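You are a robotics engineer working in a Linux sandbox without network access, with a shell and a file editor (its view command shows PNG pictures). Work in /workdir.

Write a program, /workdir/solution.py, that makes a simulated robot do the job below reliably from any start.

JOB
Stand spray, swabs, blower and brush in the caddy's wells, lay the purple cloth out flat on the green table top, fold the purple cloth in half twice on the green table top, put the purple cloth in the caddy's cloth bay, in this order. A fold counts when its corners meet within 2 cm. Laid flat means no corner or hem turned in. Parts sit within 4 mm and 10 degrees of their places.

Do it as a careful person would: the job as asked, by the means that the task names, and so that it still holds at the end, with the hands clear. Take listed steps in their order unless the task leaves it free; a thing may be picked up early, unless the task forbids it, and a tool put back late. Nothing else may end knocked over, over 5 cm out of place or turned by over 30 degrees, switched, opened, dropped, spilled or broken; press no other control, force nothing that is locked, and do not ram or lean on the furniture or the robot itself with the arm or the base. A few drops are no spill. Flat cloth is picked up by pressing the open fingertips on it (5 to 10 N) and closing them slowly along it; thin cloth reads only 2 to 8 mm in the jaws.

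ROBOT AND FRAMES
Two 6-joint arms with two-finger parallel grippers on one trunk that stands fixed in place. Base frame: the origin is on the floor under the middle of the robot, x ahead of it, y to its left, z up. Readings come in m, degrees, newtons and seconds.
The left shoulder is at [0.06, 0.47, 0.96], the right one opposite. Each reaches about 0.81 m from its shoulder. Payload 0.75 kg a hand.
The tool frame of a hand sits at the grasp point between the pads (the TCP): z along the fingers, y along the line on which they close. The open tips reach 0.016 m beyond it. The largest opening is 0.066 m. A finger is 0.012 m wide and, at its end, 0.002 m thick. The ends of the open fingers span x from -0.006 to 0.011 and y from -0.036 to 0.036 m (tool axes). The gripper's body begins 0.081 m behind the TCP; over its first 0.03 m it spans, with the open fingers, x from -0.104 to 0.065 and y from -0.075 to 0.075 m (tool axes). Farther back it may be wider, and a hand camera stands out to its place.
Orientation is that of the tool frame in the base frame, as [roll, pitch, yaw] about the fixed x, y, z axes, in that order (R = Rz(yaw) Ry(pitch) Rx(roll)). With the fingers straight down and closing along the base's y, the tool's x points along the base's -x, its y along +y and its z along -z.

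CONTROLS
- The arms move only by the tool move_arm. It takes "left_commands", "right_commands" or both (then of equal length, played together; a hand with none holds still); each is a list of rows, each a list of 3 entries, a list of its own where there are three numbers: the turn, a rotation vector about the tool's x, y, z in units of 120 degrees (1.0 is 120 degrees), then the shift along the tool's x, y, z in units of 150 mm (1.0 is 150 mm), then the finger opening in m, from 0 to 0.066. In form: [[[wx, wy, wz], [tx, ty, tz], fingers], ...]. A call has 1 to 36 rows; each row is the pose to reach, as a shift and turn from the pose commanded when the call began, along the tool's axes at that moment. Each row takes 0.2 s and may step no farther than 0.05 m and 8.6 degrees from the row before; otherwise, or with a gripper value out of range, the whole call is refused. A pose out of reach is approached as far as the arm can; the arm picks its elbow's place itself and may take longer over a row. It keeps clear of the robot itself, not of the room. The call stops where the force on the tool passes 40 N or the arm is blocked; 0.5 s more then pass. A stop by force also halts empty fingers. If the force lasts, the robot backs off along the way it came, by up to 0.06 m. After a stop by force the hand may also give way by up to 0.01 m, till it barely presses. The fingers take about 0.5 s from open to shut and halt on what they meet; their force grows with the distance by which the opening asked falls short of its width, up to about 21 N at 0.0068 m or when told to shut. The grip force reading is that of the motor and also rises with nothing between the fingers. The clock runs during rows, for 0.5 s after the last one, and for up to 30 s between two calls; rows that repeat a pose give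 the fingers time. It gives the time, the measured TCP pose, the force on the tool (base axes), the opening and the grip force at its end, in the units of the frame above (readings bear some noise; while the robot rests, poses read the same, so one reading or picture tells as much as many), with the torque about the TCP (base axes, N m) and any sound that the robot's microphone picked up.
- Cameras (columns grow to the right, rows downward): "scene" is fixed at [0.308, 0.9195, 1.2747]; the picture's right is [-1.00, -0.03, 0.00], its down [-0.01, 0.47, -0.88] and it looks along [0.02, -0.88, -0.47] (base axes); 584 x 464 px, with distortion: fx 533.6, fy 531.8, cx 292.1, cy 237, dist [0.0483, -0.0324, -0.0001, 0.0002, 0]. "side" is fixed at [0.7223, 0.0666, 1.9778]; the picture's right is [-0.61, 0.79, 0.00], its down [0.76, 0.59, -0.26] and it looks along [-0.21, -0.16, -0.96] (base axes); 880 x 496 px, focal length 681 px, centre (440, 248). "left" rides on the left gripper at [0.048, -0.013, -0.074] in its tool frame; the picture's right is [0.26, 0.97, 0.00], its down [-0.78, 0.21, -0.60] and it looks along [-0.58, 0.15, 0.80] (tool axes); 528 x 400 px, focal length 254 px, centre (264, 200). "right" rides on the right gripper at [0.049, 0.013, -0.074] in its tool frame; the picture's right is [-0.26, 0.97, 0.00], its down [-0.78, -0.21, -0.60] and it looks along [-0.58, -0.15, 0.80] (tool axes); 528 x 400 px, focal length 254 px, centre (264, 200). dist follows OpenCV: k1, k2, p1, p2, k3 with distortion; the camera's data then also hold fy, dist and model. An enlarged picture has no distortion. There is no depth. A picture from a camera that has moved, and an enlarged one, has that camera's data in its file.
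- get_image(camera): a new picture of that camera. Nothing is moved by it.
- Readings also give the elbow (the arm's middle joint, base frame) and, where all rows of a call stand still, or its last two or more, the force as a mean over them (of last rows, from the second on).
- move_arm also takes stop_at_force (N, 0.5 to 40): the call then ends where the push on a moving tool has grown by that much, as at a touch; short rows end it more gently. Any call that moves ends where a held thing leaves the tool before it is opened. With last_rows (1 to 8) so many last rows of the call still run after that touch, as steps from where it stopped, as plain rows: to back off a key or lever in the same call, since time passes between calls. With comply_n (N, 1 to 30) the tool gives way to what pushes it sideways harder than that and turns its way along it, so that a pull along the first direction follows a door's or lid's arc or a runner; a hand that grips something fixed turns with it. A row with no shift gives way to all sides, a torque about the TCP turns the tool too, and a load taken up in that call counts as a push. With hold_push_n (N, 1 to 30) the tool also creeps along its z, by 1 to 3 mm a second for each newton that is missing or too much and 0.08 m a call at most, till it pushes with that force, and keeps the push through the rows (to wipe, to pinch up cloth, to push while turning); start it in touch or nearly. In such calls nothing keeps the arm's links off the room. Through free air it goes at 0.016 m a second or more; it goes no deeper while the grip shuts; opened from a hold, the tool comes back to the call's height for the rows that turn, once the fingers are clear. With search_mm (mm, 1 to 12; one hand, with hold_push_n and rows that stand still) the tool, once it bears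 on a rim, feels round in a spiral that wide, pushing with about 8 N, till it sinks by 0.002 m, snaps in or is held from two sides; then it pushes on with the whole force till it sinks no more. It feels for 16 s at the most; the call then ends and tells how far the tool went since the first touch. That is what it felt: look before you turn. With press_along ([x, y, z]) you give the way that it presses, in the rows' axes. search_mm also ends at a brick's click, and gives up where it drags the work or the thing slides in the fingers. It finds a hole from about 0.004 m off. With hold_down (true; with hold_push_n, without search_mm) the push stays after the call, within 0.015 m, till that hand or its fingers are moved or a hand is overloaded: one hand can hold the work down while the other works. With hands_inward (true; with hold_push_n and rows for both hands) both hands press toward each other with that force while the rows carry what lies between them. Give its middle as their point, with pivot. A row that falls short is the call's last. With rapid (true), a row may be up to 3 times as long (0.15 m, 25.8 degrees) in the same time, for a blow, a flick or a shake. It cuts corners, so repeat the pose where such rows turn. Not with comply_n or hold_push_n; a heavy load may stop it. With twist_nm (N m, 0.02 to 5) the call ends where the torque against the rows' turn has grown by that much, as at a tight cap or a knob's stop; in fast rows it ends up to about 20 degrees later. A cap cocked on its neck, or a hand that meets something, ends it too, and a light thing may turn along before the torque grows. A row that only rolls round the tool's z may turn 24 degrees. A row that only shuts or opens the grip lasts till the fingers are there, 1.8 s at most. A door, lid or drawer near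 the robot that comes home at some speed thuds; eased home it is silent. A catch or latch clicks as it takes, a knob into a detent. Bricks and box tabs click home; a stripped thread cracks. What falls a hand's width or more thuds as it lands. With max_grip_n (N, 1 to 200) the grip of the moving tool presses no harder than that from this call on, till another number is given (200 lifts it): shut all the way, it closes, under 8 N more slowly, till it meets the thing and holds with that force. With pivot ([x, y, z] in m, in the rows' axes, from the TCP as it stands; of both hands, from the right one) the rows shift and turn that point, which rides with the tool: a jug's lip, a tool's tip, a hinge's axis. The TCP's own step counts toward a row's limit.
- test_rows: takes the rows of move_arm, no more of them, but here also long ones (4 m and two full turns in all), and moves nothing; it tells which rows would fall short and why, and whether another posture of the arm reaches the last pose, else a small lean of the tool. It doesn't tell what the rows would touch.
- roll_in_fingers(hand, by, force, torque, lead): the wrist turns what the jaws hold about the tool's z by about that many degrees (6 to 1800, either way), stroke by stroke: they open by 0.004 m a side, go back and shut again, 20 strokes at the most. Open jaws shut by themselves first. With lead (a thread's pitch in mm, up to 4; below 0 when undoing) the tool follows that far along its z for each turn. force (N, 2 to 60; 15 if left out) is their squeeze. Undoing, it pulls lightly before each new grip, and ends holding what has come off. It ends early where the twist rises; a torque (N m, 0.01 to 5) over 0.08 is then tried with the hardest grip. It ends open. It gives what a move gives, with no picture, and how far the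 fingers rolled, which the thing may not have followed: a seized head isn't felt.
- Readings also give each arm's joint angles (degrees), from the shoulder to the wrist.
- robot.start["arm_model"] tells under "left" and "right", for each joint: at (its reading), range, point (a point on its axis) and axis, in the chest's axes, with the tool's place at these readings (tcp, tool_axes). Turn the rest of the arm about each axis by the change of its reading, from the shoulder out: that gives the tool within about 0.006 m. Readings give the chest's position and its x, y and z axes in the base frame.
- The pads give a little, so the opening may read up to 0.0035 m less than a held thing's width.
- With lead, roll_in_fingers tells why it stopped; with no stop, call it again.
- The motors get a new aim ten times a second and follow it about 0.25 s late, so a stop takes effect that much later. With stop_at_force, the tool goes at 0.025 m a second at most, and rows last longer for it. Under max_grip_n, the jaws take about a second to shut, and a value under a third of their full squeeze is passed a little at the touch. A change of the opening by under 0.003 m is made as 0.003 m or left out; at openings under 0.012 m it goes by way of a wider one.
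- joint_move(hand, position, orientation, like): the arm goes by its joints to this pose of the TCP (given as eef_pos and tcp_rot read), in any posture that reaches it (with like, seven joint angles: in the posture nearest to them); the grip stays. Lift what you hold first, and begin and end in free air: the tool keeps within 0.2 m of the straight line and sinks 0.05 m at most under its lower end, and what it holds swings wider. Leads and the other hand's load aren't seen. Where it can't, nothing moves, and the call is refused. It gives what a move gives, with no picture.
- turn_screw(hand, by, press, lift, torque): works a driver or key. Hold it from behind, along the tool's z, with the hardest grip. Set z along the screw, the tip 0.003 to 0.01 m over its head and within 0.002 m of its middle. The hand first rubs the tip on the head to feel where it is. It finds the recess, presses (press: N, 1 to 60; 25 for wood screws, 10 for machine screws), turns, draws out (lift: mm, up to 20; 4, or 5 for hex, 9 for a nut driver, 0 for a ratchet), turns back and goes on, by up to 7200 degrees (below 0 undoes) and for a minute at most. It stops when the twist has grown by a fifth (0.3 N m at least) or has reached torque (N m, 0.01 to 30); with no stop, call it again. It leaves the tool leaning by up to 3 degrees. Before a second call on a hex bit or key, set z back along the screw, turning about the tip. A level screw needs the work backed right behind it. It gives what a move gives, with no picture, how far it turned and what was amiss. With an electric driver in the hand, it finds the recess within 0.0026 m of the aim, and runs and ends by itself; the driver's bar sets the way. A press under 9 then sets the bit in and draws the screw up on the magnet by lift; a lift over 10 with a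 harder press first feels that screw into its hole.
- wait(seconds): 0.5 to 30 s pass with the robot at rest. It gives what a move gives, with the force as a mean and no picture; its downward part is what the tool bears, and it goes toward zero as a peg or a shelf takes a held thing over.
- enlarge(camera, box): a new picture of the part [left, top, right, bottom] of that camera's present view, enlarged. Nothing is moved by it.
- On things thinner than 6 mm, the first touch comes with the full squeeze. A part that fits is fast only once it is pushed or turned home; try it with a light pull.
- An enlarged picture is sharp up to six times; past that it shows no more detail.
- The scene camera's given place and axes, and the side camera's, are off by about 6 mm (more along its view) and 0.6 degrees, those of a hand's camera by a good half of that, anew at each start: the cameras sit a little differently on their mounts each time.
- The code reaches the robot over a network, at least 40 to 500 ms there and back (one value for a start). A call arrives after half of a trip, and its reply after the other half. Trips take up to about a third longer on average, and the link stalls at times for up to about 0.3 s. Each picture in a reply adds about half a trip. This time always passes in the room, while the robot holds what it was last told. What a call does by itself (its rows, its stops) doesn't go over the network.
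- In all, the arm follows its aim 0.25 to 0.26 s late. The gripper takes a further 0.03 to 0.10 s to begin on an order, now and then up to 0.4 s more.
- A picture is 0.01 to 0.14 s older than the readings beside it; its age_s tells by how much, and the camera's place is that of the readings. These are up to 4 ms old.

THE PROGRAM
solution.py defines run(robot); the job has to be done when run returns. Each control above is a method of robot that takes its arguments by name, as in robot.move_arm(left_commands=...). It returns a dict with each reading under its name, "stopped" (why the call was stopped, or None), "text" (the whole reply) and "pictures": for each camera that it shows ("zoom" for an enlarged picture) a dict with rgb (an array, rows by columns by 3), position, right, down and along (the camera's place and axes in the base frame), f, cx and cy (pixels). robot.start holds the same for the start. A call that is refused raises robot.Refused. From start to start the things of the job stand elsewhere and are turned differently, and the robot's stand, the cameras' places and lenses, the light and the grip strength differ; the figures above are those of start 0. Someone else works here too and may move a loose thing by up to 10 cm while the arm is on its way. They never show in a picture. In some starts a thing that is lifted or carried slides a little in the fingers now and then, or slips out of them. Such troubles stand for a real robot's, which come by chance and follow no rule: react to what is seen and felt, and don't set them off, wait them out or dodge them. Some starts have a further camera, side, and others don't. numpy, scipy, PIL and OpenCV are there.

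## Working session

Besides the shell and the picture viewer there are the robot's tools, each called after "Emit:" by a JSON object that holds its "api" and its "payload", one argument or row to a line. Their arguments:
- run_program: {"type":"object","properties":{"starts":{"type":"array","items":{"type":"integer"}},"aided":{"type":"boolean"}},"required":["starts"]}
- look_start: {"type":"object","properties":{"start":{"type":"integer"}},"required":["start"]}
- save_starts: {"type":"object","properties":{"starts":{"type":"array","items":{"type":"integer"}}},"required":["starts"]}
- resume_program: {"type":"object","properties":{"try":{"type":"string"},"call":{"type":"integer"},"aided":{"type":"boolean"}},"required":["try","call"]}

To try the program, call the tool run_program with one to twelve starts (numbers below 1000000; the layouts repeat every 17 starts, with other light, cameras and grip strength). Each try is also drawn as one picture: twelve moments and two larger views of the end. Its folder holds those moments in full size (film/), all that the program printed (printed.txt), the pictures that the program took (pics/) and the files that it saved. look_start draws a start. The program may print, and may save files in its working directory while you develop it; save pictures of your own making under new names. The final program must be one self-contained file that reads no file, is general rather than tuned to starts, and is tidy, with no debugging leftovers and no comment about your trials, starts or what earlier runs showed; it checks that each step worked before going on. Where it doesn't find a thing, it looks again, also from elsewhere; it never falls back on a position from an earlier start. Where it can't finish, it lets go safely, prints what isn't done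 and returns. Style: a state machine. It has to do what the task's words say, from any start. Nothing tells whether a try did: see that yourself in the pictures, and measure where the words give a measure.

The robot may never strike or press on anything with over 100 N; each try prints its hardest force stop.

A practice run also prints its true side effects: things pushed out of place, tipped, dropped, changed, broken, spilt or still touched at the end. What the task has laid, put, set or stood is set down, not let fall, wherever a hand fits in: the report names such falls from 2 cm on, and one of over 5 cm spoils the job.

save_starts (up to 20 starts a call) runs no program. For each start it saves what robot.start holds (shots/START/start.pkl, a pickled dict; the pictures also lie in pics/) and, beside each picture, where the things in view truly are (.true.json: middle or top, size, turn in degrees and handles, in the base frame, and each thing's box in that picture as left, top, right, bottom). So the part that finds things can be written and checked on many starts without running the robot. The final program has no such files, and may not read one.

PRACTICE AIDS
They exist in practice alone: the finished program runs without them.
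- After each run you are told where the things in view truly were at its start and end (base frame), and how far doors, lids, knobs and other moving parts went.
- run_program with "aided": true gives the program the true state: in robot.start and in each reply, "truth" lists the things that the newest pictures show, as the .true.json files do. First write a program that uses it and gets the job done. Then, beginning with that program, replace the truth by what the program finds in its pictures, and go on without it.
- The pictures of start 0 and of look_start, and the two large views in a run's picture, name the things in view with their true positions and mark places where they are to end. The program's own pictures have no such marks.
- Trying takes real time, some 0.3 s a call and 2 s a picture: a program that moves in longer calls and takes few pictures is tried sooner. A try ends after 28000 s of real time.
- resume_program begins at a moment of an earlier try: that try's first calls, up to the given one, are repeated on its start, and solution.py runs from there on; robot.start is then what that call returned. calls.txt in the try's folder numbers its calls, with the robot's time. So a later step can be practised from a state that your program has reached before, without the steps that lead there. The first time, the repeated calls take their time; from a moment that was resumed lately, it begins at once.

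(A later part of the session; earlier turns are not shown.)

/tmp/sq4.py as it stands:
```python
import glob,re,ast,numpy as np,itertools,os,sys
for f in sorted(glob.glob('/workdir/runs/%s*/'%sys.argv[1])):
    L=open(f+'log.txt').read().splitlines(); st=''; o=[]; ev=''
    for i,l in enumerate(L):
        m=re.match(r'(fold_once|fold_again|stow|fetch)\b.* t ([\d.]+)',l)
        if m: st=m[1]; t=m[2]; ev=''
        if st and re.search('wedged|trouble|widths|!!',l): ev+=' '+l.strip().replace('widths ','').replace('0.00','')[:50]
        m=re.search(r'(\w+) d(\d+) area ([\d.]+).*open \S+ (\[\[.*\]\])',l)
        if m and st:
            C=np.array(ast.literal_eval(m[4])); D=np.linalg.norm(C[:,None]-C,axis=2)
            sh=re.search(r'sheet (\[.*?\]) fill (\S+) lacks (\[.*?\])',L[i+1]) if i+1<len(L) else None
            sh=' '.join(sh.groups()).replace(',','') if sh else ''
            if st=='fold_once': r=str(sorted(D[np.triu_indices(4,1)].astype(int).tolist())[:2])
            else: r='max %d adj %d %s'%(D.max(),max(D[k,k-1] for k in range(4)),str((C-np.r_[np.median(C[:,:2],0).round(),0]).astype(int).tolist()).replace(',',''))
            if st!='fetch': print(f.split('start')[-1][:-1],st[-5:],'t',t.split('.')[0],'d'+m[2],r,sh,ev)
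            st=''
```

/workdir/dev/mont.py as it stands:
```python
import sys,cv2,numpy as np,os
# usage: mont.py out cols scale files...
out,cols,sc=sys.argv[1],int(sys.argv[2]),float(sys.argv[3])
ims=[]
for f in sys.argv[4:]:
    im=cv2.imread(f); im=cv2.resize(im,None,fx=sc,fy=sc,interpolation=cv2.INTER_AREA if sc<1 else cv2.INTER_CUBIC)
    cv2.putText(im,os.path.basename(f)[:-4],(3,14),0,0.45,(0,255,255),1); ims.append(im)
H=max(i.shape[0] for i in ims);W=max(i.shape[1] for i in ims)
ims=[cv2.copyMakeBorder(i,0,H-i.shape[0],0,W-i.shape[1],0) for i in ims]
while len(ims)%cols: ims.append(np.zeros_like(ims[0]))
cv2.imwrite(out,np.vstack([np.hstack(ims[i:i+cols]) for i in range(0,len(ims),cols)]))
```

```bash
cd /workdir; python /tmp/sq4.py 096 | cut -c1-270; grep -A12 "^fold_once" runs/096_start69/log.txt | cut -c1-240 | head -50
```

```text
68 _once t 1091 d037 [5, 27] [169 317 150 315] 1.01 [3 3 -3 3]  [18, 18]
69 _once t 572 d011 [296, 307] [312 313 298 318] 1.00 [10 2 5 1]  trouble: the cloth has been moved
69 _once t 621 d013 [296, 305] [310 313 299 316] 1.00 [8 2 5 1]  trouble: the cloth has been moved
69 _once t 647 d014 [296, 305] [310 313 299 316] 1.00 [8 2 5 2]  trouble: the cloth has been moved
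69 _once t 674 d015 [296, 305] [310 313 299 316] 1.00 [8 3 5 1]  trouble: the cloth has been moved
69 _once t 700 d016 [296, 305] [310 312 299 318] 1.00 [9 2 5 1]  trouble: the cloth has been moved
69 _once t 726 d017 [296, 305] [310 313 299 316] 1.00 [8 2 5 1]  trouble: the cloth has been moved
69 _once t 753 d018 [296, 305] [310 313 299 316] 1.00 [8 2 4 1]  trouble: the cloth has been moved
69 _once t 779 d019 [296, 305] [310 313 299 316] 1.00 [8 2 4 1]  trouble: the cloth has been moved
69 _once t 806 d020 [296, 305] [310 313 299 316] 1.00 [8 2 4 2]  trouble: the cloth has been moved
69 _once t 832 d021 [296, 305] [310 312 299 318] 1.00 [9 2 5 1]  trouble: the cloth has been moved
69 _once t 859 d022 [296, 305] [310 312 299 318] 1.00 [9 2 5 1]  trouble: the cloth has been moved
69 _once t 885 d023 [296, 305] [310 313 299 316] 1.00 [8 2 5 1]  trouble: the cloth has been moved
69 _once t 911 d027 [6, 10] [155 317 153 315] 1.01 [2 -1 2 3]  [19, 15]
69 again t 981 d032 max 32 adj 32 [[-14 -7 9] [9 -6 1] [-3 6 1] [3 20 1]] [163 159 167 173] 0.99 [14 2 8 5]  [38, 23]
69 stow t 1093 d039 max 62 adj 60 [[8 -57 1] [-3 -1 1] [-14 1 1] [4 3 0]]   !! move_arm stopped in row 3 (right hand): the hel !! move_arm stopped in row 1 (left hand): the held [23, 3] !! short [0.4599 0.1298 0.9038] [0.4656 0.1481 0.8 trouble: the cloth was not carrie
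70 _once t 717 d019 [3, 12] [157 317 151 313] 1.01 [1 0 0 0]  [18, 18]
70 again t 801 d024 max 26 adj 26 [[-2 8 1] [3 2 7] [17 -5 11] [-7 -3 1]] [171 159 164 158] 0.99 [16 2 4 -1]  !! move_arm stopped in row 4 (left hand): the held [32, 24]
70 stow t 923 d031 max 36 adj 36 [[-9 4 5] [15 3 33] [7 -3 5] [-7 -5 10]] [133 154 178 160] 0.96 [3 2 12 23]  !! move_arm stopped in row 1 (left hand): the held [26, 35]
71 _once t 590 d015 [15, 46] [154 318 154 323] 1.00 [7 -1 1 9]  [18, 18]
71 again t 676 d020 max 25 adj 24 [[0 -7 7] [0 9 25] [0 -4 15] [10 3 2]] [156 159 157 158] 1.01 [4 1 2 5]  !! move_arm stopped in row 6 (left hand): the held [22, 22]
71 stow t 797 d028 max 45 adj 45 [[-6 -12 13] [-6 29 33] [17 3 10] [7 -2 5]] [165 132 154 124] 1.00 [11 2 4 0]  !! move_arm stopped in row 7 (left hand): the held !! wedged 1 ['right'] [25, 29]
72 _once t 578 d015 [18, 29] [153 320 153 330] 1.00 [11 -2 5 3]  [18, 18]
72 again t 675 d020 max 25 adj 25 [[2 4 1] [-2 -4 1] [5 13 1] [-11 -7 2]] [156 154 157 158] 1.01 [7 -1 0 1]  [22, 19]
72 stow t 796 d028 max 41 adj 41 [[23 -3 5] [8 3 5] [-7 11 5] [-18 -6 6]] [162 145 156 137] 1.01 [3 7 2 -2]  !! wedged 1 ['right'] [82, 27]
73 _once t 766 d022 [7, 16] [162 316 151 308] 1.01 [5 1 -2 1]  [16, 16]
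73 again t 858 d027 max 29 adj 29 [[5 16 1] [-15 0 15] [-2 -4 12] [2 0 1]] [157 155 156 166] 1.01 [3 2 3 4]  !! move_arm stopped in row 3 (left hand): the forc !! move_arm stopped in row 3 (left hand): the held !! move_arm stopped in row 1 (left hand): the held [23, 34]
74 _once t 547 d015 [7, 24] [317 151 314 159] 1.01 [1 -2 3 7]  [18, 18]
74 again t 620 d020 max 26 adj 26 [[5 17 1] [-13 2 14] [2 -2 12] [-1 -4 1]] [158 158 155 163] 1.01 [1 2 3 1]  !! move_arm stopped in row 5 (left hand): the held [27, 29]
74 stow t 707 d027 max 41 adj 41 [[-13 30 5] [0 -7 17] [18 4 12] [1 -3 5]] [133 154 153 166] 1.00 [7 4 5 8]  [24, 27]
75 _once t 570 d017 [6, 17] [155 317 155 317] 1.01 [6 2 -1 2]  [18, 2]
75 again t 642 d022 max 27 adj 27 [[4 4 1] [-5 1 14] [16 -1 11] [-7 -12 1]] [159 159 175 163] 0.99 [9 8 6 9]  [32, 23]
75 stow t 728 d026 max 34 adj 34 [[12 11 3] [-18 -3 13] [6 3 17] [-6 -7 2]] [153 152 164 162] 1.00 [1 2 3 14]  !! move_arm stopped in row 4 (right hand): the hel !! move_arm stopped in row 2 (right hand): the hel !! wedged 1 ['right'] !! wedged 2 ['right'] !! move_arm s
76 _once t 956 d030 [11, 14] [154 318 154 308] 1.01 [4 0 3 2]  [17, 17]
76 again t 1029 d035 max 25 adj 25 [[8 4 1] [-1 -7 1] [1 5 2] [-10 -5 16]] [157 155 161 154] 1.01 [7 4 2 4]  !! move_arm stopped in row 1 (left hand): the held [26, 23]
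77 _once t 902 d023 [12, 31] [145 322 159 311] 1.01 [0 4 2 6]  [2, 2]
77 again t 998 d029 max 33 adj 33 [[7 -18 10] [-11 9 1] [-7 8 18] [12 -7 18]] [161 155 168 168] 1.00 [3 5 0 12]  !! wedged 1 ['right'] [34, 23]
82 _once t 984 d038 [8, 17] [151 322 154 311] 1.00 [5 0 -1 5]  [17, 17]
83 _once t 977 d033 [5, 8] [154 320 151 313] 1.00 [5 1 1 3]  [16, 16]
fold_once  call 346 t 572.3 real 32.1
      sure left 15 23
trouble: the cloth has been moved
recover  call 349 t 582.9 real 32.3
inspect  call 350 t 584.7 real 32.3
   scan d011 area 1.00  open 0.97 [[600, -58, 1], [290, -91, 1], [312, -387, 1], [623, -365, 1]]
     sheet [312, 313, 298, 318] fill 1.00 lacks [10, 2, 5, 1] raised [2, 0, 1, 1] at [321, -385] pairs [297, 308, 312, 312, 431, 437]
smooth  call 358 t 598.9 real 32.7
   smoothed 0 0.045
inspect  call 363 t 611.2 real 33.3
   scan d012 area 1.00  open 0.97 [[600, -58, 1], [290, -91, 1], [312, -387, 1], [625, -362, 1]]
     sheet [310, 313, 299, 316] fill 1.00 lacks [8, 2, 5, 1] raised [1, 0, 1, 1] at [321, -387] pairs [297, 305, 312, 314, 431, 437]
reach  call 370 t 621.2 real 33.6
fold_once  call 370 t 621.2 real 33.6
      sure left 12 23
trouble: the cloth has been moved
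recover  call 373 t 631.7 real 33.9
inspect  call 374 t 633.7 real 33.9
   scan d013 area 1.00  open 0.97 [[600, -58, 1], [290, -91, 1], [312, -387, 1], [625, -362, 1]]
     sheet [310, 313, 299, 316] fill 1.00 lacks [8, 2, 5, 1] raised [2, 0, 1, 1] at [321, -387] pairs [297, 305, 312, 314, 431, 437]
reach  call 382 t 647.9 real 34.3
fold_once  call 382 t 647.9 real 34.3
      sure left 15 23
trouble: the cloth has been moved
recover  call 385 t 658.2 real 34.5
inspect  call 386 t 660.0 real 34.6
   scan d014 area 1.00  open 0.97 [[600, -58, 1], [290, -91, 1], [312, -387, 1], [625, -362, 1]]
     sheet [310, 313, 299, 316] fill 1.00 lacks [8, 2, 5, 2] raised [1, 0, 1, 1] at [321, -387] pairs [297, 305, 312, 314, 431, 437]
reach  call 394 t 674.1 real 34.9
fold_once  call 394 t 674.1 real 34.9
      sure left 15 21
trouble: the cloth has been moved
recover  call 397 t 684.4 real 35.2
inspect  call 398 t 686.3 real 35.2
   scan d015 area 1.00  open 0.97 [[600, -58, 1], [290, -91, 1], [312, -387, 1], [625, -362, 1]]
     sheet [310, 313, 299, 316] fill 1.00 lacks [8, 3, 5, 1] raised [2, 0, 1, 1] at [321, -386] pairs [297, 305, 312, 314, 431, 437]
reach  call 406 t 700.4 real 35.6
fold_once  call 406 t 700.4 real 35.6
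      sure left 14 23
trouble: the cloth has been moved
recover  call 409 t 710.6 real 35.8
inspect  call 410 t 712.4 real 35.9
   scan d016 area 1.00  open 0.97 [[600, -58, 1], [290, -91, 1], [312, -387, 1], [625, -362, 1]]
     sheet [310, 312, 299, 318] fill 1.00 lacks [9, 2, 5, 1] raised [2, 0, 1, 1] at [321, -387] pairs [297, 305, 312, 314, 431, 437]
reach  call 418 t 726.6 real 36.3
fold_once  call 418 t 726.6 real 36.3
      sure left 15 24
trouble: the cloth has been moved
recover  call 421 t 737.1 real 36.5
inspect  call 422 t 738.9 real 36.6
```

```bash
cd /workdir; for s in 70 71 72 74 76; do echo == $s; grep -A34 "^stow" runs/096_start$s/log.txt | grep -E "snap|close|ridge|widths|scan|wedged" | cut -c1-190 | head -11; done; ls runs/096_start74 | head -80 | tr '\n' ' '; sed -n 138,148p src/dev.py
```

```text
== 70
   ridge (array([ 2. , -0.3,  6.5]), 'yaw -97 lean 31 slope 0.076', array([-3.3,  4.4,  7.4])) (array([1.7, 2. , 6.2]), 'yaw 87 lean 37 slope -0.069', array([-3. , -0.3, 10.2]))
  snap 25 ridge [[0.532, -0.154, 0.741], [0.536, -0.157, 0.747], [0.552, -0.162, 0.75], [0.527, -0.163, 0.741]] 0.23 0.766 {}
  close 26 up [[-2, -6, -139], [10, -28, -115], [17, -29, -135], [6, -26, -123]]
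   widths [0.0026, 0.0035]
  close 27 far [[-2, -4, -136], [20, -27, -112], [23, -17, -144], [15, -20, -122]]
  close 28 mid [[23, -9, -91], [64, -16, -83], [43, -21, -91], [22, -25, -90]]
  close 29 mid [[51, -9, -52], [99, -9, -49], [73, -17, -52], [50, -22, -49]]
  close 30 down [[83, -8, -21], [110, -13, 6], [101, -18, -21], [83, -20, -16]]
   scan d031 area 0.24  open 0.23 [[594, 57, 5], [618, 56, 33], [610, 50, 5], [596, 48, 10]]
== 71
   ridge (array([-0.6, -0.8,  6.1]), 'yaw -93 lean 21 slope 0.076', array([-4.7,  6.7,  8.9])) (array([2.1, 2.1, 6. ]), 'yaw 90 lean 37 slope -0.071', array([-3.4, -1.3,  9.1]))
  snap 21 ridge [[0.528, -0.17, 0.748], [0.521, -0.143, 0.767], [0.526, -0.158, 0.755], [0.537, -0.159, 0.745]] 0.24 0.767 {}
   !! wedged 1 ['right']
  snap 22 ridge [[0.53, -0.161, 0.748], [0.519, -0.138, 0.766], [0.525, -0.15, 0.753], [0.539, -0.15, 0.746]] 0.24 0.77 {}
  close 23 up [[-3, -16, -144], [34, 18, -112], [9, 3, -126], [0, -6, -149]]
   widths [0.0025, 0.0029]
  close 24 far [[6, -8, -146], [38, 13, -110], [21, 6, -125], [10, 2, -150]]
  close 25 mid [[12, -6, -75], [66, 26, -75], [35, 7, -82], [24, 1, -86]]
  close 26 mid [[44, -7, -41], [85, 29, -30], [67, 9, -45], [57, 3, -50]]
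  close 27 down [[77, -9, -6], [83, 30, 15], [100, 7, -8], [90, 2, -13]]
   scan d028 area 0.21  open 0.21 [[540, 48, 13], [540, 89, 33], [563, 63, 10], [553, 58, 5]]
== 72
   ridge (array([ 1. , -0.1,  6. ]), 'yaw -85 lean 21 slope 0.071', array([-4.1,  7.2,  6.4])) (array([1.8, 1.3, 7.3]), 'yaw 99 lean 43 slope -0.071', array([-4.8, -1. , 11.1]))
  snap 21 ridge [[0.524, -0.154, 0.741], [0.522, -0.16, 0.741], [0.53, -0.144, 0.741], [0.514, -0.164, 0.742]] 0.23 0.766 {}
   !! wedged 1 ['right']
  snap 22 ridge [[0.524, -0.15, 0.742], [0.523, -0.155, 0.741], [0.531, -0.141, 0.741], [0.516, -0.161, 0.742]] 0.23 0.768 {}
  close 23 up [[1, -5, -131], [-1, -7, -135], [-6, 2, -151], [-9, -15, -138]]
   widths [0.0082, 0.0027]
  close 24 far [[10, -4, -133], [7, -3, -136], [2, 8, -153], [-2, -10, -140]]
  close 25 mid [[42, 5, -93], [37, 4, -92], [25, 9, -92], [17, -8, -92]]
  close 26 mid [[78, 7, -51], [73, 6, -50], [60, 13, -50], [52, -6, -50]]
  close 27 down [[117, -7, -11], [102, 1, -11], [89, 7, -11], [78, -9, -10]]
   scan d028 area 0.23  open 0.24 [[581, 52, 5], [566, 58, 5], [551, 66, 5], [540, 49, 6]]
== 74
   ridge (array([ 2.2, -1.3,  4.1]), 'yaw -93 lean 31 slope 0.074', array([-5.4,  7.4,  9.3])) (array([3.1, 1.3, 9.1]), 'yaw 90 lean 37 slope -0.073', array([-3.5, -1.3,  9.1]))
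  snap 21 ridge [[0.524, -0.194, 0.741], [0.491, -0.211, 0.753], [0.518, -0.207, 0.753], [0.516, -0.215, 0.742]] 0.23 0.772 {}
  close 22 up [[-6, 2, -153], [12, -19, -104], [12, -11, -130], [8, -20, -137]]
   widths [0.0024, 0.0027]
  close 23 far [[-4, -6, -154], [12, -26, -103], [12, -18, -130], [8, -27, -135]]
  close 24 mid [[26, 20, -77], [51, -12, -69], [55, -7, -72], [37, -15, -78]]
  close 25 mid [[56, 19, -54], [83, -11, -45], [88, -6, -47], [69, -14, -54]]
  close 26 down [[90, 18, -19], [102, -19, -7], [121, -9, -12], [104, -15, -19]]
   scan d027 area 0.24  open 0.24 [[505, 32, 5], [518, -5, 17], [536, 6, 12], [519, -1, 5]]
   scan d028 area 0.20  open 0.21 [[393, -64, 1], [415, -175, 1], [431, -101, 1], [259, -57, 1]]
== 76
   ridge (array([1.1, 0.5, 5.2]), 'yaw -90 lean 21 slope 0.069', array([-7.8,  9. ,  6.9])) (array([2.9, 1.1, 6.6]), 'yaw 93 lean 37 slope -0.076', array([-3.1, -1.6, 10.4]))
  snap 36 ridge [[0.559, -0.203, 0.742], [0.552, -0.21, 0.741], [0.554, -0.2, 0.742], [0.537, -0.211, 0.756]] 0.23 0.769 {}
  close 37 up [[12, -12, -135], [5, -18, -133], [8, -2, -150], [25, -18, -112]]
   widths [0.0064, 0.0035]
  close 38 far [[16, -15, -131], [11, -22, -130], [7, -1, -148], [34, -20, -106]]
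  close 39 mid [[35, -15, -95], [34, -19, -95], [19, -8, -95], [43, -24, -76]]
  close 40 mid [[71, -11, -51], [64, -12, -51], [50, -4, -51], [59, -18, -30]]
  close 41 down [[109, -10, -12], [100, -11, -12], [86, -4, -12], [98, -18, 9]]
calls.txt d000_scan.png d001_scan.png d002_hang.png d003_laid.png d004_unpinched.png d005_scan.png d006_hang.png d007_laid.png d008_unpinched.png d009_scan.png d010_scan.png d011_scan.png d012_ridge.png d013_up.png d014_down.png d015_scan.png d016_ridge.png d017_up.png d018_down.png d019_off.png d020_scan.png d021_ridge.png d022_up.png d023_far.png d024_mid.png d025_mid.png d026_down.png d027_scan.png d028_scan.png d029_scan.png d030_scan.png d031_hang.png d032_laid.png d033_unpinched.png d034_scan.png d035_scan.png d036_hang.png film film.png log.txt pics printed.txt solution.py state.pkl v001_survey.pkl v002_survey.pkl v003_survey.pkl v004_survey.pkl v005_survey.pkl v006_survey.pkl v007_survey.pkl v008_survey.pkl v009_survey.pkl v010_survey.pkl v011_survey.pkl v012_survey.pkl v013_survey.pkl v014_survey.pkl v015_survey.pkl v016_survey.pkl v017_survey.pkl v018_survey.pkl v019_notice.pkl v020_notice.pkl v021_notice.pkl v022_notice.pkl v023_around.pkl v024_around.pkl v025_around.pkl v026_held.pkl v027_held.pkl v028_held.pkl v029_held.pkl v030_held.pkl v031_held.pkl v032_held.pkl v033_seated.pkl v034_notice.pkl v035_around.pkl 
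def _close(F,tag):
    p=DEV.fixed.get('scene')
    if p is None: return
    v=View(dict(p,rgb=np.zeros((1,1,3),'u1'))); H,W=p['shape']
    c=np.mean([a.pose.tip[:2] for a in F.arms.values()],0)
    q=v.project(np.array([[c[0]+a,c[1]+b,z] for a in(-.1,.17) for b in(-.08,.08) for z in(.74,.94)]))
    lo=np.clip(q.min(0),0,[W,H]); hi=np.clip(q.max(0),0,[W,H])
    r=DEV.robot.enlarge(camera='scene',box=[int(lo[0]),int(lo[1]),int(hi[0]),int(hi[1])]); DEV.save(tag,cv2.resize(r['pictures']['zoom']['rgb'],(556,440)))
    t=[t for t in r.get('truth',[]) if t['name']=='purple cloth']
    if t: print('  close',DEV.n-1,tag,((DEV.mine(F.site,t[0]['own_corners'])-F.arms['right'].pose.tip)*1e3).round().astype(int).tolist())
```

```bash
cd /workdir; R=runs/096_start; python dev/mont.py /tmp/m.png 6 0.6 ${R}70/d02[5-9]_*.png ${R}70/d030_*.png ${R}74/d02[1-6]_*.png ${R}72/d02[2-7]_*.png ${R}71/d02[2-7]_*.png; python dev/mont.py /tmp/m2.png 4 0.6 ${R}70/d031_scan.png ${R}74/d027_scan.png ${R}72/d028_scan.png ${R}71/d028_scan.png
```

```text
(no output)
```

View /tmp/m.png

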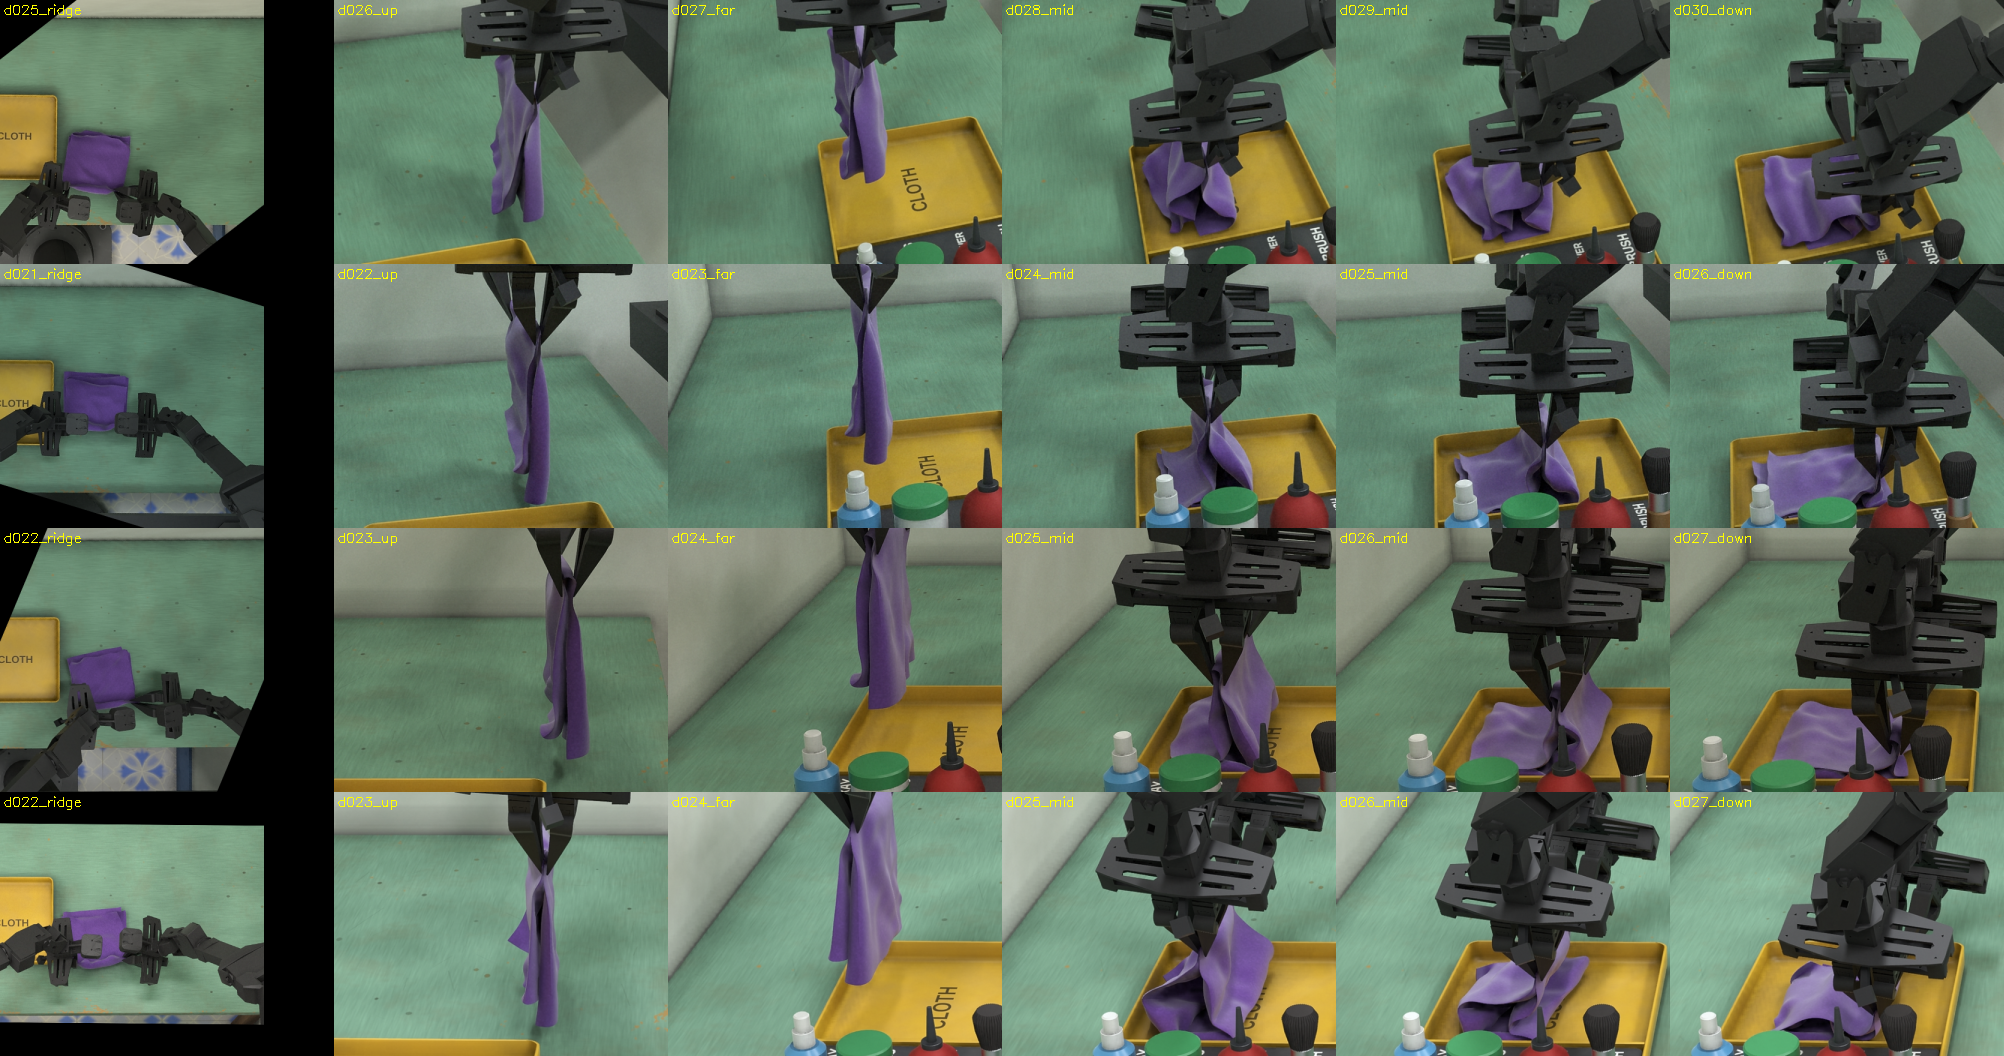

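View /tmp/m2.png

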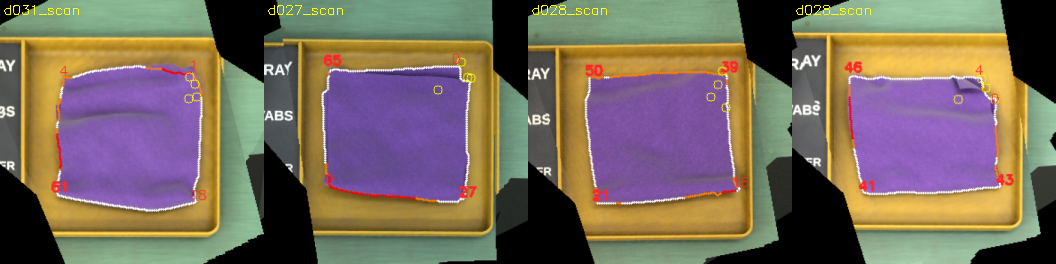

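```bash
cd /workdir; grep -n "INTO_BAY = " -B1 -A1 runs/095_start55/solution.py; grep -n "BAY\b.*=" src/b_caddy.py | head -3; grep -A22 "^stow" runs/095_start55/log.txt | grep -E "close|scan|beyond" | cut -c1-170;  grep -A26 "^stow" runs/095_start58/log.txt | grep -E "close|scan|beyond" | cut -c1-170; grep -A26 "^stow" runs/095_start65/log.txt | grep -E "close|scan|beyond" | cut -c1-170; grep -h "beyond bay" runs/096*/log.txt; grep -n "settle\|rapid\|blur\b\|\.blur" src/*.py | cut -c1-170; awk 'length>130 && !/# DEV/ {print FILENAME": "FNR": "length}' src/[a-z]_*.py
```

```text
2494-    TURN = ((0.4, 0.8), (0.7, 0.52), (0.9, 0.25), (1, 0.1))     # how an end is turned over: ahead and up, in its lengths
2495:    INTO_BAY = ((0, 0.175), (0, 0.145), (0.25, 0.122), (0.53, 0.09), (0.78, 0.055), (1, 0.02))   # way done, and height
2496-
43:    BAY, BAY_HALF = (0.0, -0.064), 0.101
  close 20 up [[30, -13, -130], [17, -14, -123], [11, 2, -144], [33, -10, -112]]
  close 21 far [[33, -12, -129], [20, -12, -123], [17, 4, -144], [36, -10, -110]]
  close 22 mid [[47, -4, -100], [26, -5, -109], [34, 6, -109], [39, -3, -104]]
  close 23 mid [[88, -5, -69], [69, -6, -79], [74, 5, -79], [74, -4, -67]]
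  close 24 down [[121, -9, -17], [110, -9, -30], [120, 1, -30], [107, -8, -16]]
   scan d025 area 0.26  open 0.25 [[562, 54, 17], [553, 54, 5], [561, 64, 5], [548, 54, 19]]
   beyond bay -0.0039 [0.4983 0.1941 0.0143]
  close 25 up [[13, 25, -148], [36, 9, -107], [39, 13, -137], [14, 2, -140]]
  close 26 far [[5, 14, -149], [29, 0, -106], [29, 3, -138], [-1, -8, -138]]
  close 27 mid [[61, 31, -119], [59, 17, -94], [78, 23, -116], [51, 12, -118]]
  close 28 mid [[115, 24, -67], [88, 10, -50], [117, 14, -50], [109, 3, -67]]
  close 29 down [[134, 17, -29], [104, 3, -21], [128, 7, -16], [128, -4, -33]]
   scan d030 area 0.27  open 0.28 [[523, 72, 9], [492, 58, 17], [517, 61, 22], [517, 52, 5]]
   beyond bay -0.0054 [ 0.4408  0.1916 -0.0076]
  close 24 up [[18, 3, -148], [18, 19, -154], [33, -18, -112], [21, -6, -129]]
  close 25 far [[8, 1, -149], [9, 16, -156], [26, -22, -113], [11, -9, -129]]
  close 26 mid [[62, 16, -118], [37, 33, -102], [61, -8, -100], [62, 7, -116]]
  close 27 mid [[86, 14, -69], [86, 29, -72], [69, -10, -75], [81, 3, -79]]
  close 28 down [[136, 4, -27], [138, 20, -26], [109, -18, -20], [122, -6, -28]]
   scan d029 area 0.27  open 0.26 [[478, 61, 10], [479, 76, 11], [448, 39, 17], [462, 51, 9]]
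   beyond bay -0.0043 [ 0.3994  0.1848 -0.0093]
   beyond bay -0.0114 [ 0.5453  0.1966 -0.0028]
   beyond bay -0.0158 [ 0.4978  0.1912 -0.0048]
   beyond bay -0.0059 [0.494  0.1936 0.011 ]
   beyond bay -0.0178 [ 0.4531  0.1422 -0.0031]
src/a_core.py:162:def shares(rgb, blur=0.8):
src/a_core.py:164:    f = cv2.GaussianBlur(rgb.astype(np.float32), (0, 0), blur)
src/a_core.py:379:        pace = 3 if options.get("rapid") else 1
src/a_core.py:432:    def settle(self, name, pose, within=0.002, tries=3):
src/dev.py:70:        for p,b in list(zip(fp.outline,fp.blur))[::2]: cv2.circle(im,px(p),1,(255,255,255) if b<.003 else (255,128,0) if b<.006 else (255,0,0),-1)
src/e_clothsight.py:96:    def blur(self):
src/e_clothsight.py:194:        self.raised = np.array([np.sort(cloth.blur.take(cloth.index(tip) + np.arange(-25, 26), mode="wrap"))[-18] for tip in self.corners])  # DEV
```

```bash
cd /workdir; python build.py --final; wc -l solution.py; grep -n "DEV\|_tb\|_time\b" solution.py | head; python -m pyflakes solution.py 2>&1 | head; grep -n "def follow" -A26 src/a_core.py; grep -n "def short_steps" -A16 src/a_core.py; grep -n "def settle" -B1 -A16 src/a_core.py; grep -n "blur" -B3 -A3 src/e_clothsight.py | head -50; head -32 solution.py
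```

```text
built 2875 lines
2875 solution.py
python3.13: No module named pyflakes
377:    def follow(self, paths, step=0.04, openings=None, rest=0, **options):
378-        """Takes the hands through their waypoints together. Returns why it stopped, if it did."""
379-        pace = 3 if options.get("rapid") else 1
380-        here = {name: self.aimed(name) for name in paths}
381-        seeds = {name: self.arms[name].q for name in paths}
382-        marks = [{name: self.arms[name].aim for name in paths}]
383-        for leg in zip(*paths.values()):
384-            goals = dict(zip(paths, leg))
385-            count = max(self.arms[n].steps_needed(here[n], goals[n], step, 7.5 * pace) for n in paths)
386-            for i in range(1, count + 1):
387-                for name in paths:
388-                    arm = self.arms[name]
389-                    seeds[name] = arm.solve(arm.between(here[name], goals[name], i / count), seeds[name])
390-                    if seeds[name] is None or abs(seeds[name][5]) > arm.limits[5, 1]:
391-                        raise Trouble(f"the {name} hand's way leads out of its reach")
392-                poses = {name: self.arms[name].chain(seeds[name])[2] for name in paths}
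393-                marks += self.short_steps(marks[-1], poses, pace)
394-            here = goals
395-        marks = marks[1:] + marks[-1:] * rest
396-        for first in range(0, len(marks), 36):
397-            stopped = self.send({name: [(mark[name], (openings or {}).get(name, self.arms[name].opening))
398-                                        for mark in marks[first:first + 36]] for name in paths}, **options)
399-            if stopped:
400-                return stopped
401-        for arm in map(self.arms.get, paths):
402-            if arm.pressed:
403-                arm.aim, arm.pressed = arm.read, False
407:    def short_steps(a, b, pace):
408-        """Rows from the poses a to the poses b, none longer than a row may be."""
409-        turns = {name: rotvec_of(b[name].R @ a[name].R.T) for name in a}
410-        count = 1 + int(max(max(norm(b[n].p - a[n].p) / 0.049, norm(turns[n]) / 0.148) for n in a) / pace)
411-        return [{name: Pose(a[name].p + share * (b[name].p - a[name].p), turn(share * turns[name]) @ a[name].R)
412-                 for name in a} for share in np.arange(1, count + 1) / count]
413-
414-    def unwind(self, name, pose):
415-        """Goes by the joints to a pose in free air, in the arm's usual posture."""
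416-        arm = self.arms[name]
417-        q = arm.solve(pose)
418-        read, like = arm.chain(q)[2], np.zeros(7)
419-        like[arm.moving] = np.degrees(q)
420-        with contextlib.suppress(self.robot.Refused):
421-            self.note(self.robot.joint_move(hand=name, position=read.p.tolist(), like=like.tolist(),
422-                                            orientation=Rotation.from_matrix(read.R).as_euler("xyz", True).tolist()))
423-        arm.aim, arm.pressed = arm.read, False
431-
432:    def settle(self, name, pose, within=0.002, tries=3):
433-        """Corrects the hand until it rests at the pose."""
434-        arm = self.arms[name]
435-        for _ in range(tries):
436-            if norm(arm.pose.tip - pose.tip) < within and norm(rotvec_of(arm.pose.R.T @ pose.R)) < 0.012:
437-                break
438-            arm.aim = arm.read
439-            self.go(name, pose)
440-
441-    def set_fingers(self, openings, rows=1, **options):
442-        """Moves only the fingers, evenly over so many rows."""
443-        lines = {}
444-        for name, opening in openings.items():
445-            arm = self.arms[name]
446-            lines[name] = [(arm.aim, w) for w in np.linspace(arm.opening, opening, rows + 1)[1:]]
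447-        return self.send(lines, **options)
448-
93-                np.array([self.read(seen, strips).min(1) > 0.5 for seen in self.seen]))
94-
95-    @functools.cached_property
96:    def blur(self):
97-        """For each point of the outline, how far the views disagree on it. They agree only at the table's level."""
98-        widths, seen = self.margins
99-        spread = np.where(seen, widths, 0).max(0) - np.where(seen, widths, 1).min(0)
--
191-        self.outline = cloth.outline
192-        # how much is missing at each corner
193-        self.lacks = np.array([((cloth.outline - tip) @ unit(self.middle - tip)).min() for tip in self.corners])
194:        self.raised = np.array([np.sort(cloth.blur.take(cloth.index(tip) + np.arange(-25, 26), mode="wrap"))[-18] for tip in self.corners])  # DEV
195-
196-    @staticmethod
197-    def hem(cloth, facing):
"""Stands four things in a caddy's wells, then spreads a cloth, folds it twice and puts it in the caddy's bay.

The hands' cameras do the seeing. Pictures of the caddy first tell how far off the arms' readings are;
after that, places are in the base frame, in metres and degrees. The class Job is the state machine.
"""
import collections
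import contextlib
import copy
import functools
import itertools
import re

import cv2
import numpy as np
from scipy import ndimage
from scipy.optimize import least_squares, minimize
from scipy.spatial.transform import Rotation

UP = np.array([0.0, 0.0, 1.0])
FINGERS_DOWN = np.diag([-1.0, 1.0, -1.0])
OPEN = 0.066
TIP = np.array([0.003, 0.0, 0.016])     # midway between the fingertips, tool frame
HANDS = ("left", "right")


class Trouble(Exception):
    """A step did not work."""


class GiveUp(Exception):
    """The job cannot be finished."""
```

```bash
cd /workdir; grep -A16 "^stow" runs/096_start69/log.txt | cut -c1-260; grep -n "caddy" runs/096_start69/log.txt | cut -c1-160 | head -8; grep -A8 "^fold_again" runs/096_start73/log.txt | cut -c1-330; grep -n "def stow" -A14 runs/095_start55/solution.py | grep -n "far\|near"; grep -A30 "^stow" runs/096_start75/log.txt | grep -E "trouble|wedged|widths|ridge \(|eased" | cut -c1-200; sed -n 84,102p src/e_clothsight.py; grep -n "margins" src/*.py
```

```text
stow  call 610 t 1093.7 real 53.3
      sure left 0 10
      level left -0.0760 [0.04 0.06 0.01 0.1  0.07 0.04 0.08]
      level right -0.0683 [ 0.09 -0.    0.05  0.05  0.04  0.05  0.14]
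   ridge (array([ 2. , -0.6,  8.2]), 'yaw 73 lean 31 slope -0.076', array([-6. ,  9.9,  9.6])) (array([-0.7, -1.1,  3.3]), 'yaw 75 lean 12 slope -0.068', array([-3.4, -2.7,  3.8]))
       pressed [135 143 144 157] w [0.0502, 0.0498]
       gathered [116 126 129 138] w [0.0141, 0.0141]
        eased (array([ 0.7, -2.4, 10.3]), array([-6.3,  8.9,  2.9])) (array([-1.5, -1.6,  5.2]), array([-1.2, -1.1, -4.2]))
   !! move_arm stopped in row 3 (right hand): the held thing left the tool; the commanded pose is now the measured one []
   !! move_arm stopped in row 1 (left hand): the held thing left the tool; the commanded pose is now the measured one []
       shut [ 99 130 132 139] w [0.0023, 0.0034]
  snap 34 ridge [[0.414, -0.249, 0.751], [0.458, -0.242, 0.741], [0.451, -0.233, 0.741], [0.457, -0.219, 0.743]] 0.25 0.768 {}
  close 35 up [[3, -39, -102], [11, -14, -145], [4, -22, -132], [15, -5, -146]]
   widths [0.0023, 0.003]
  close 36 far [[21, -36, -105], [15, -7, -144], [13, -16, -135], [14, 5, -146]]
  close 37 mid [[45, -32, -77], [44, -1, -77], [34, -12, -77], [39, 11, -78]]
  close 38 mid [[76, -32, -53], [74, 0, -56], [63, -10, -56], [68, 12, -56]]
fold_again  call 399 t 858.8 real 48.7
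      sure left 0 31
      level left 0.0409 [-0.04 -0.05 -0.1  -0.02 -0.13 -0.07 -0.02 -0.03]
      level right 0.0376 [-0.2  -0.08 -0.15 -0.09 -0.07 -0.09 -0.04 -0.06  0.04  0.07  0.1 ]
   ridge (array([ 0.8, -0.3,  5.2]), 'yaw -88 lean 30 slope 0.039', array([-4.5,  8. , 12.3])) (array([-0.3, -0.4,  2.6]), 'yaw -87 lean 11 slope 0.038', array([-0.9,  0.4,  7. ]))
       pressed [-17 -16 291 292] w [0.0502, 0.0495]
   !! move_arm stopped in row 3 (left hand): the force on the tool passed its limit at 40 N (the readings are from after the  []
        cut short at [0.0328, 0.0355] [array([-0.1,  2.1,  1.8]), array([0.3, 0.6, 3.2])]
       gathered [ -8  -6 276 279] w [0.0157, 0.0142]
7:2651-        tilt, near = (8, -25), -0.068
9:2653-        far = next((x for x in (0.11, 0.1, 0.09, 0.08)
11:2655-        self.carry([(caddy.pose.point([far + share * (near - far), aside[0], 0])[:2], np.degrees(caddy.place[2]) - 90, height)
   ridge (array([-1.1, -0.8,  4.2]), 'yaw 82 lean 21 slope -0.074', array([-5.5,  8. ,  9.4])) (array([-1.4, -0.8,  3.9]), 'yaw -96 lean 12 slope 0.071', array([-2.3, -2.7,  5. ]))
        eased (array([-2.8, -2.3,  6.2]), array([-6.3,  6.9,  2. ])) (array([-8.1,  3.5,  4.7]), array([-4.9, -3.7,  1.5]))
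   !! wedged 1 ['right']
   !! wedged 2 ['right']
   ridge (array([-0. , -0.8,  4.1]), 'yaw -96 lean 12 slope 0.077', array([-2.2, -2.2,  5.3]))
        eased (array([-6. ,  1. ,  5.6]), array([-5.2, -3.4,  2.1]))
trouble: a hand got no proper hold of the cloth
   ridge (array([-0.3,  0.1,  3.7]), 'yaw 85 lean 21 slope -0.069', array([-4.5,  6.5,  8.3])) (array([-0.2,  0.3,  4. ]), 'yaw -93 lean 12 slope 0.072', array([-3.1, -1.9,  4.2]))
        eased (array([-0.6,  0.8,  5.3]), array([-1.8,  3.2,  1.2])) (array([-0.4, -1. ,  6.2]), array([-3.7, -3.9,  0. ]))
   !! wedged 1 ['right']
   !! wedged 2 ['right']
   ridge (array([1.1, 0. , 4. ]), 'yaw -93 lean 12 slope 0.076', array([-2.1, -2.4,  7. ]))
        eased (array([-0. , -0.2,  6.1]), array([-3.9, -3.8, -0.1]))
   widths [0.0031, 0.0036]
    def rim(self, by):
        """Points, a centimetre apart, that lie so far outside the outline."""
        return self.outline[::10] + by * self.normals[::10]

    def margins(self):
        """For each view and each point of the outline: how far out the cloth shows, and whether that was seen."""
        strips = self.outline[:, None] + np.arange(-0.003, 0.015, 0.001)[:, None] * self.normals[:, None]
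        return (np.array([self.read(layer, strips).sum(1) * 0.001 for layer in self.layers]),
                np.array([self.read(seen, strips).min(1) > 0.5 for seen in self.seen]))

    def blur(self):
        """For each point of the outline, how far the views disagree on it. They agree only at the table's level."""
        widths, seen = self.margins
        spread = np.where(seen, widths, 0).max(0) - np.where(seen, widths, 1).min(0)
        return ndimage.median_filter(np.maximum(spread, 0), 9, mode="wrap")

    def inside(self, point, depth):
src/e_clothsight.py:49:        widths, seen = self.margins
src/e_clothsight.py:89:    def margins(self):
src/e_clothsight.py:98:        widths, seen = self.margins
```

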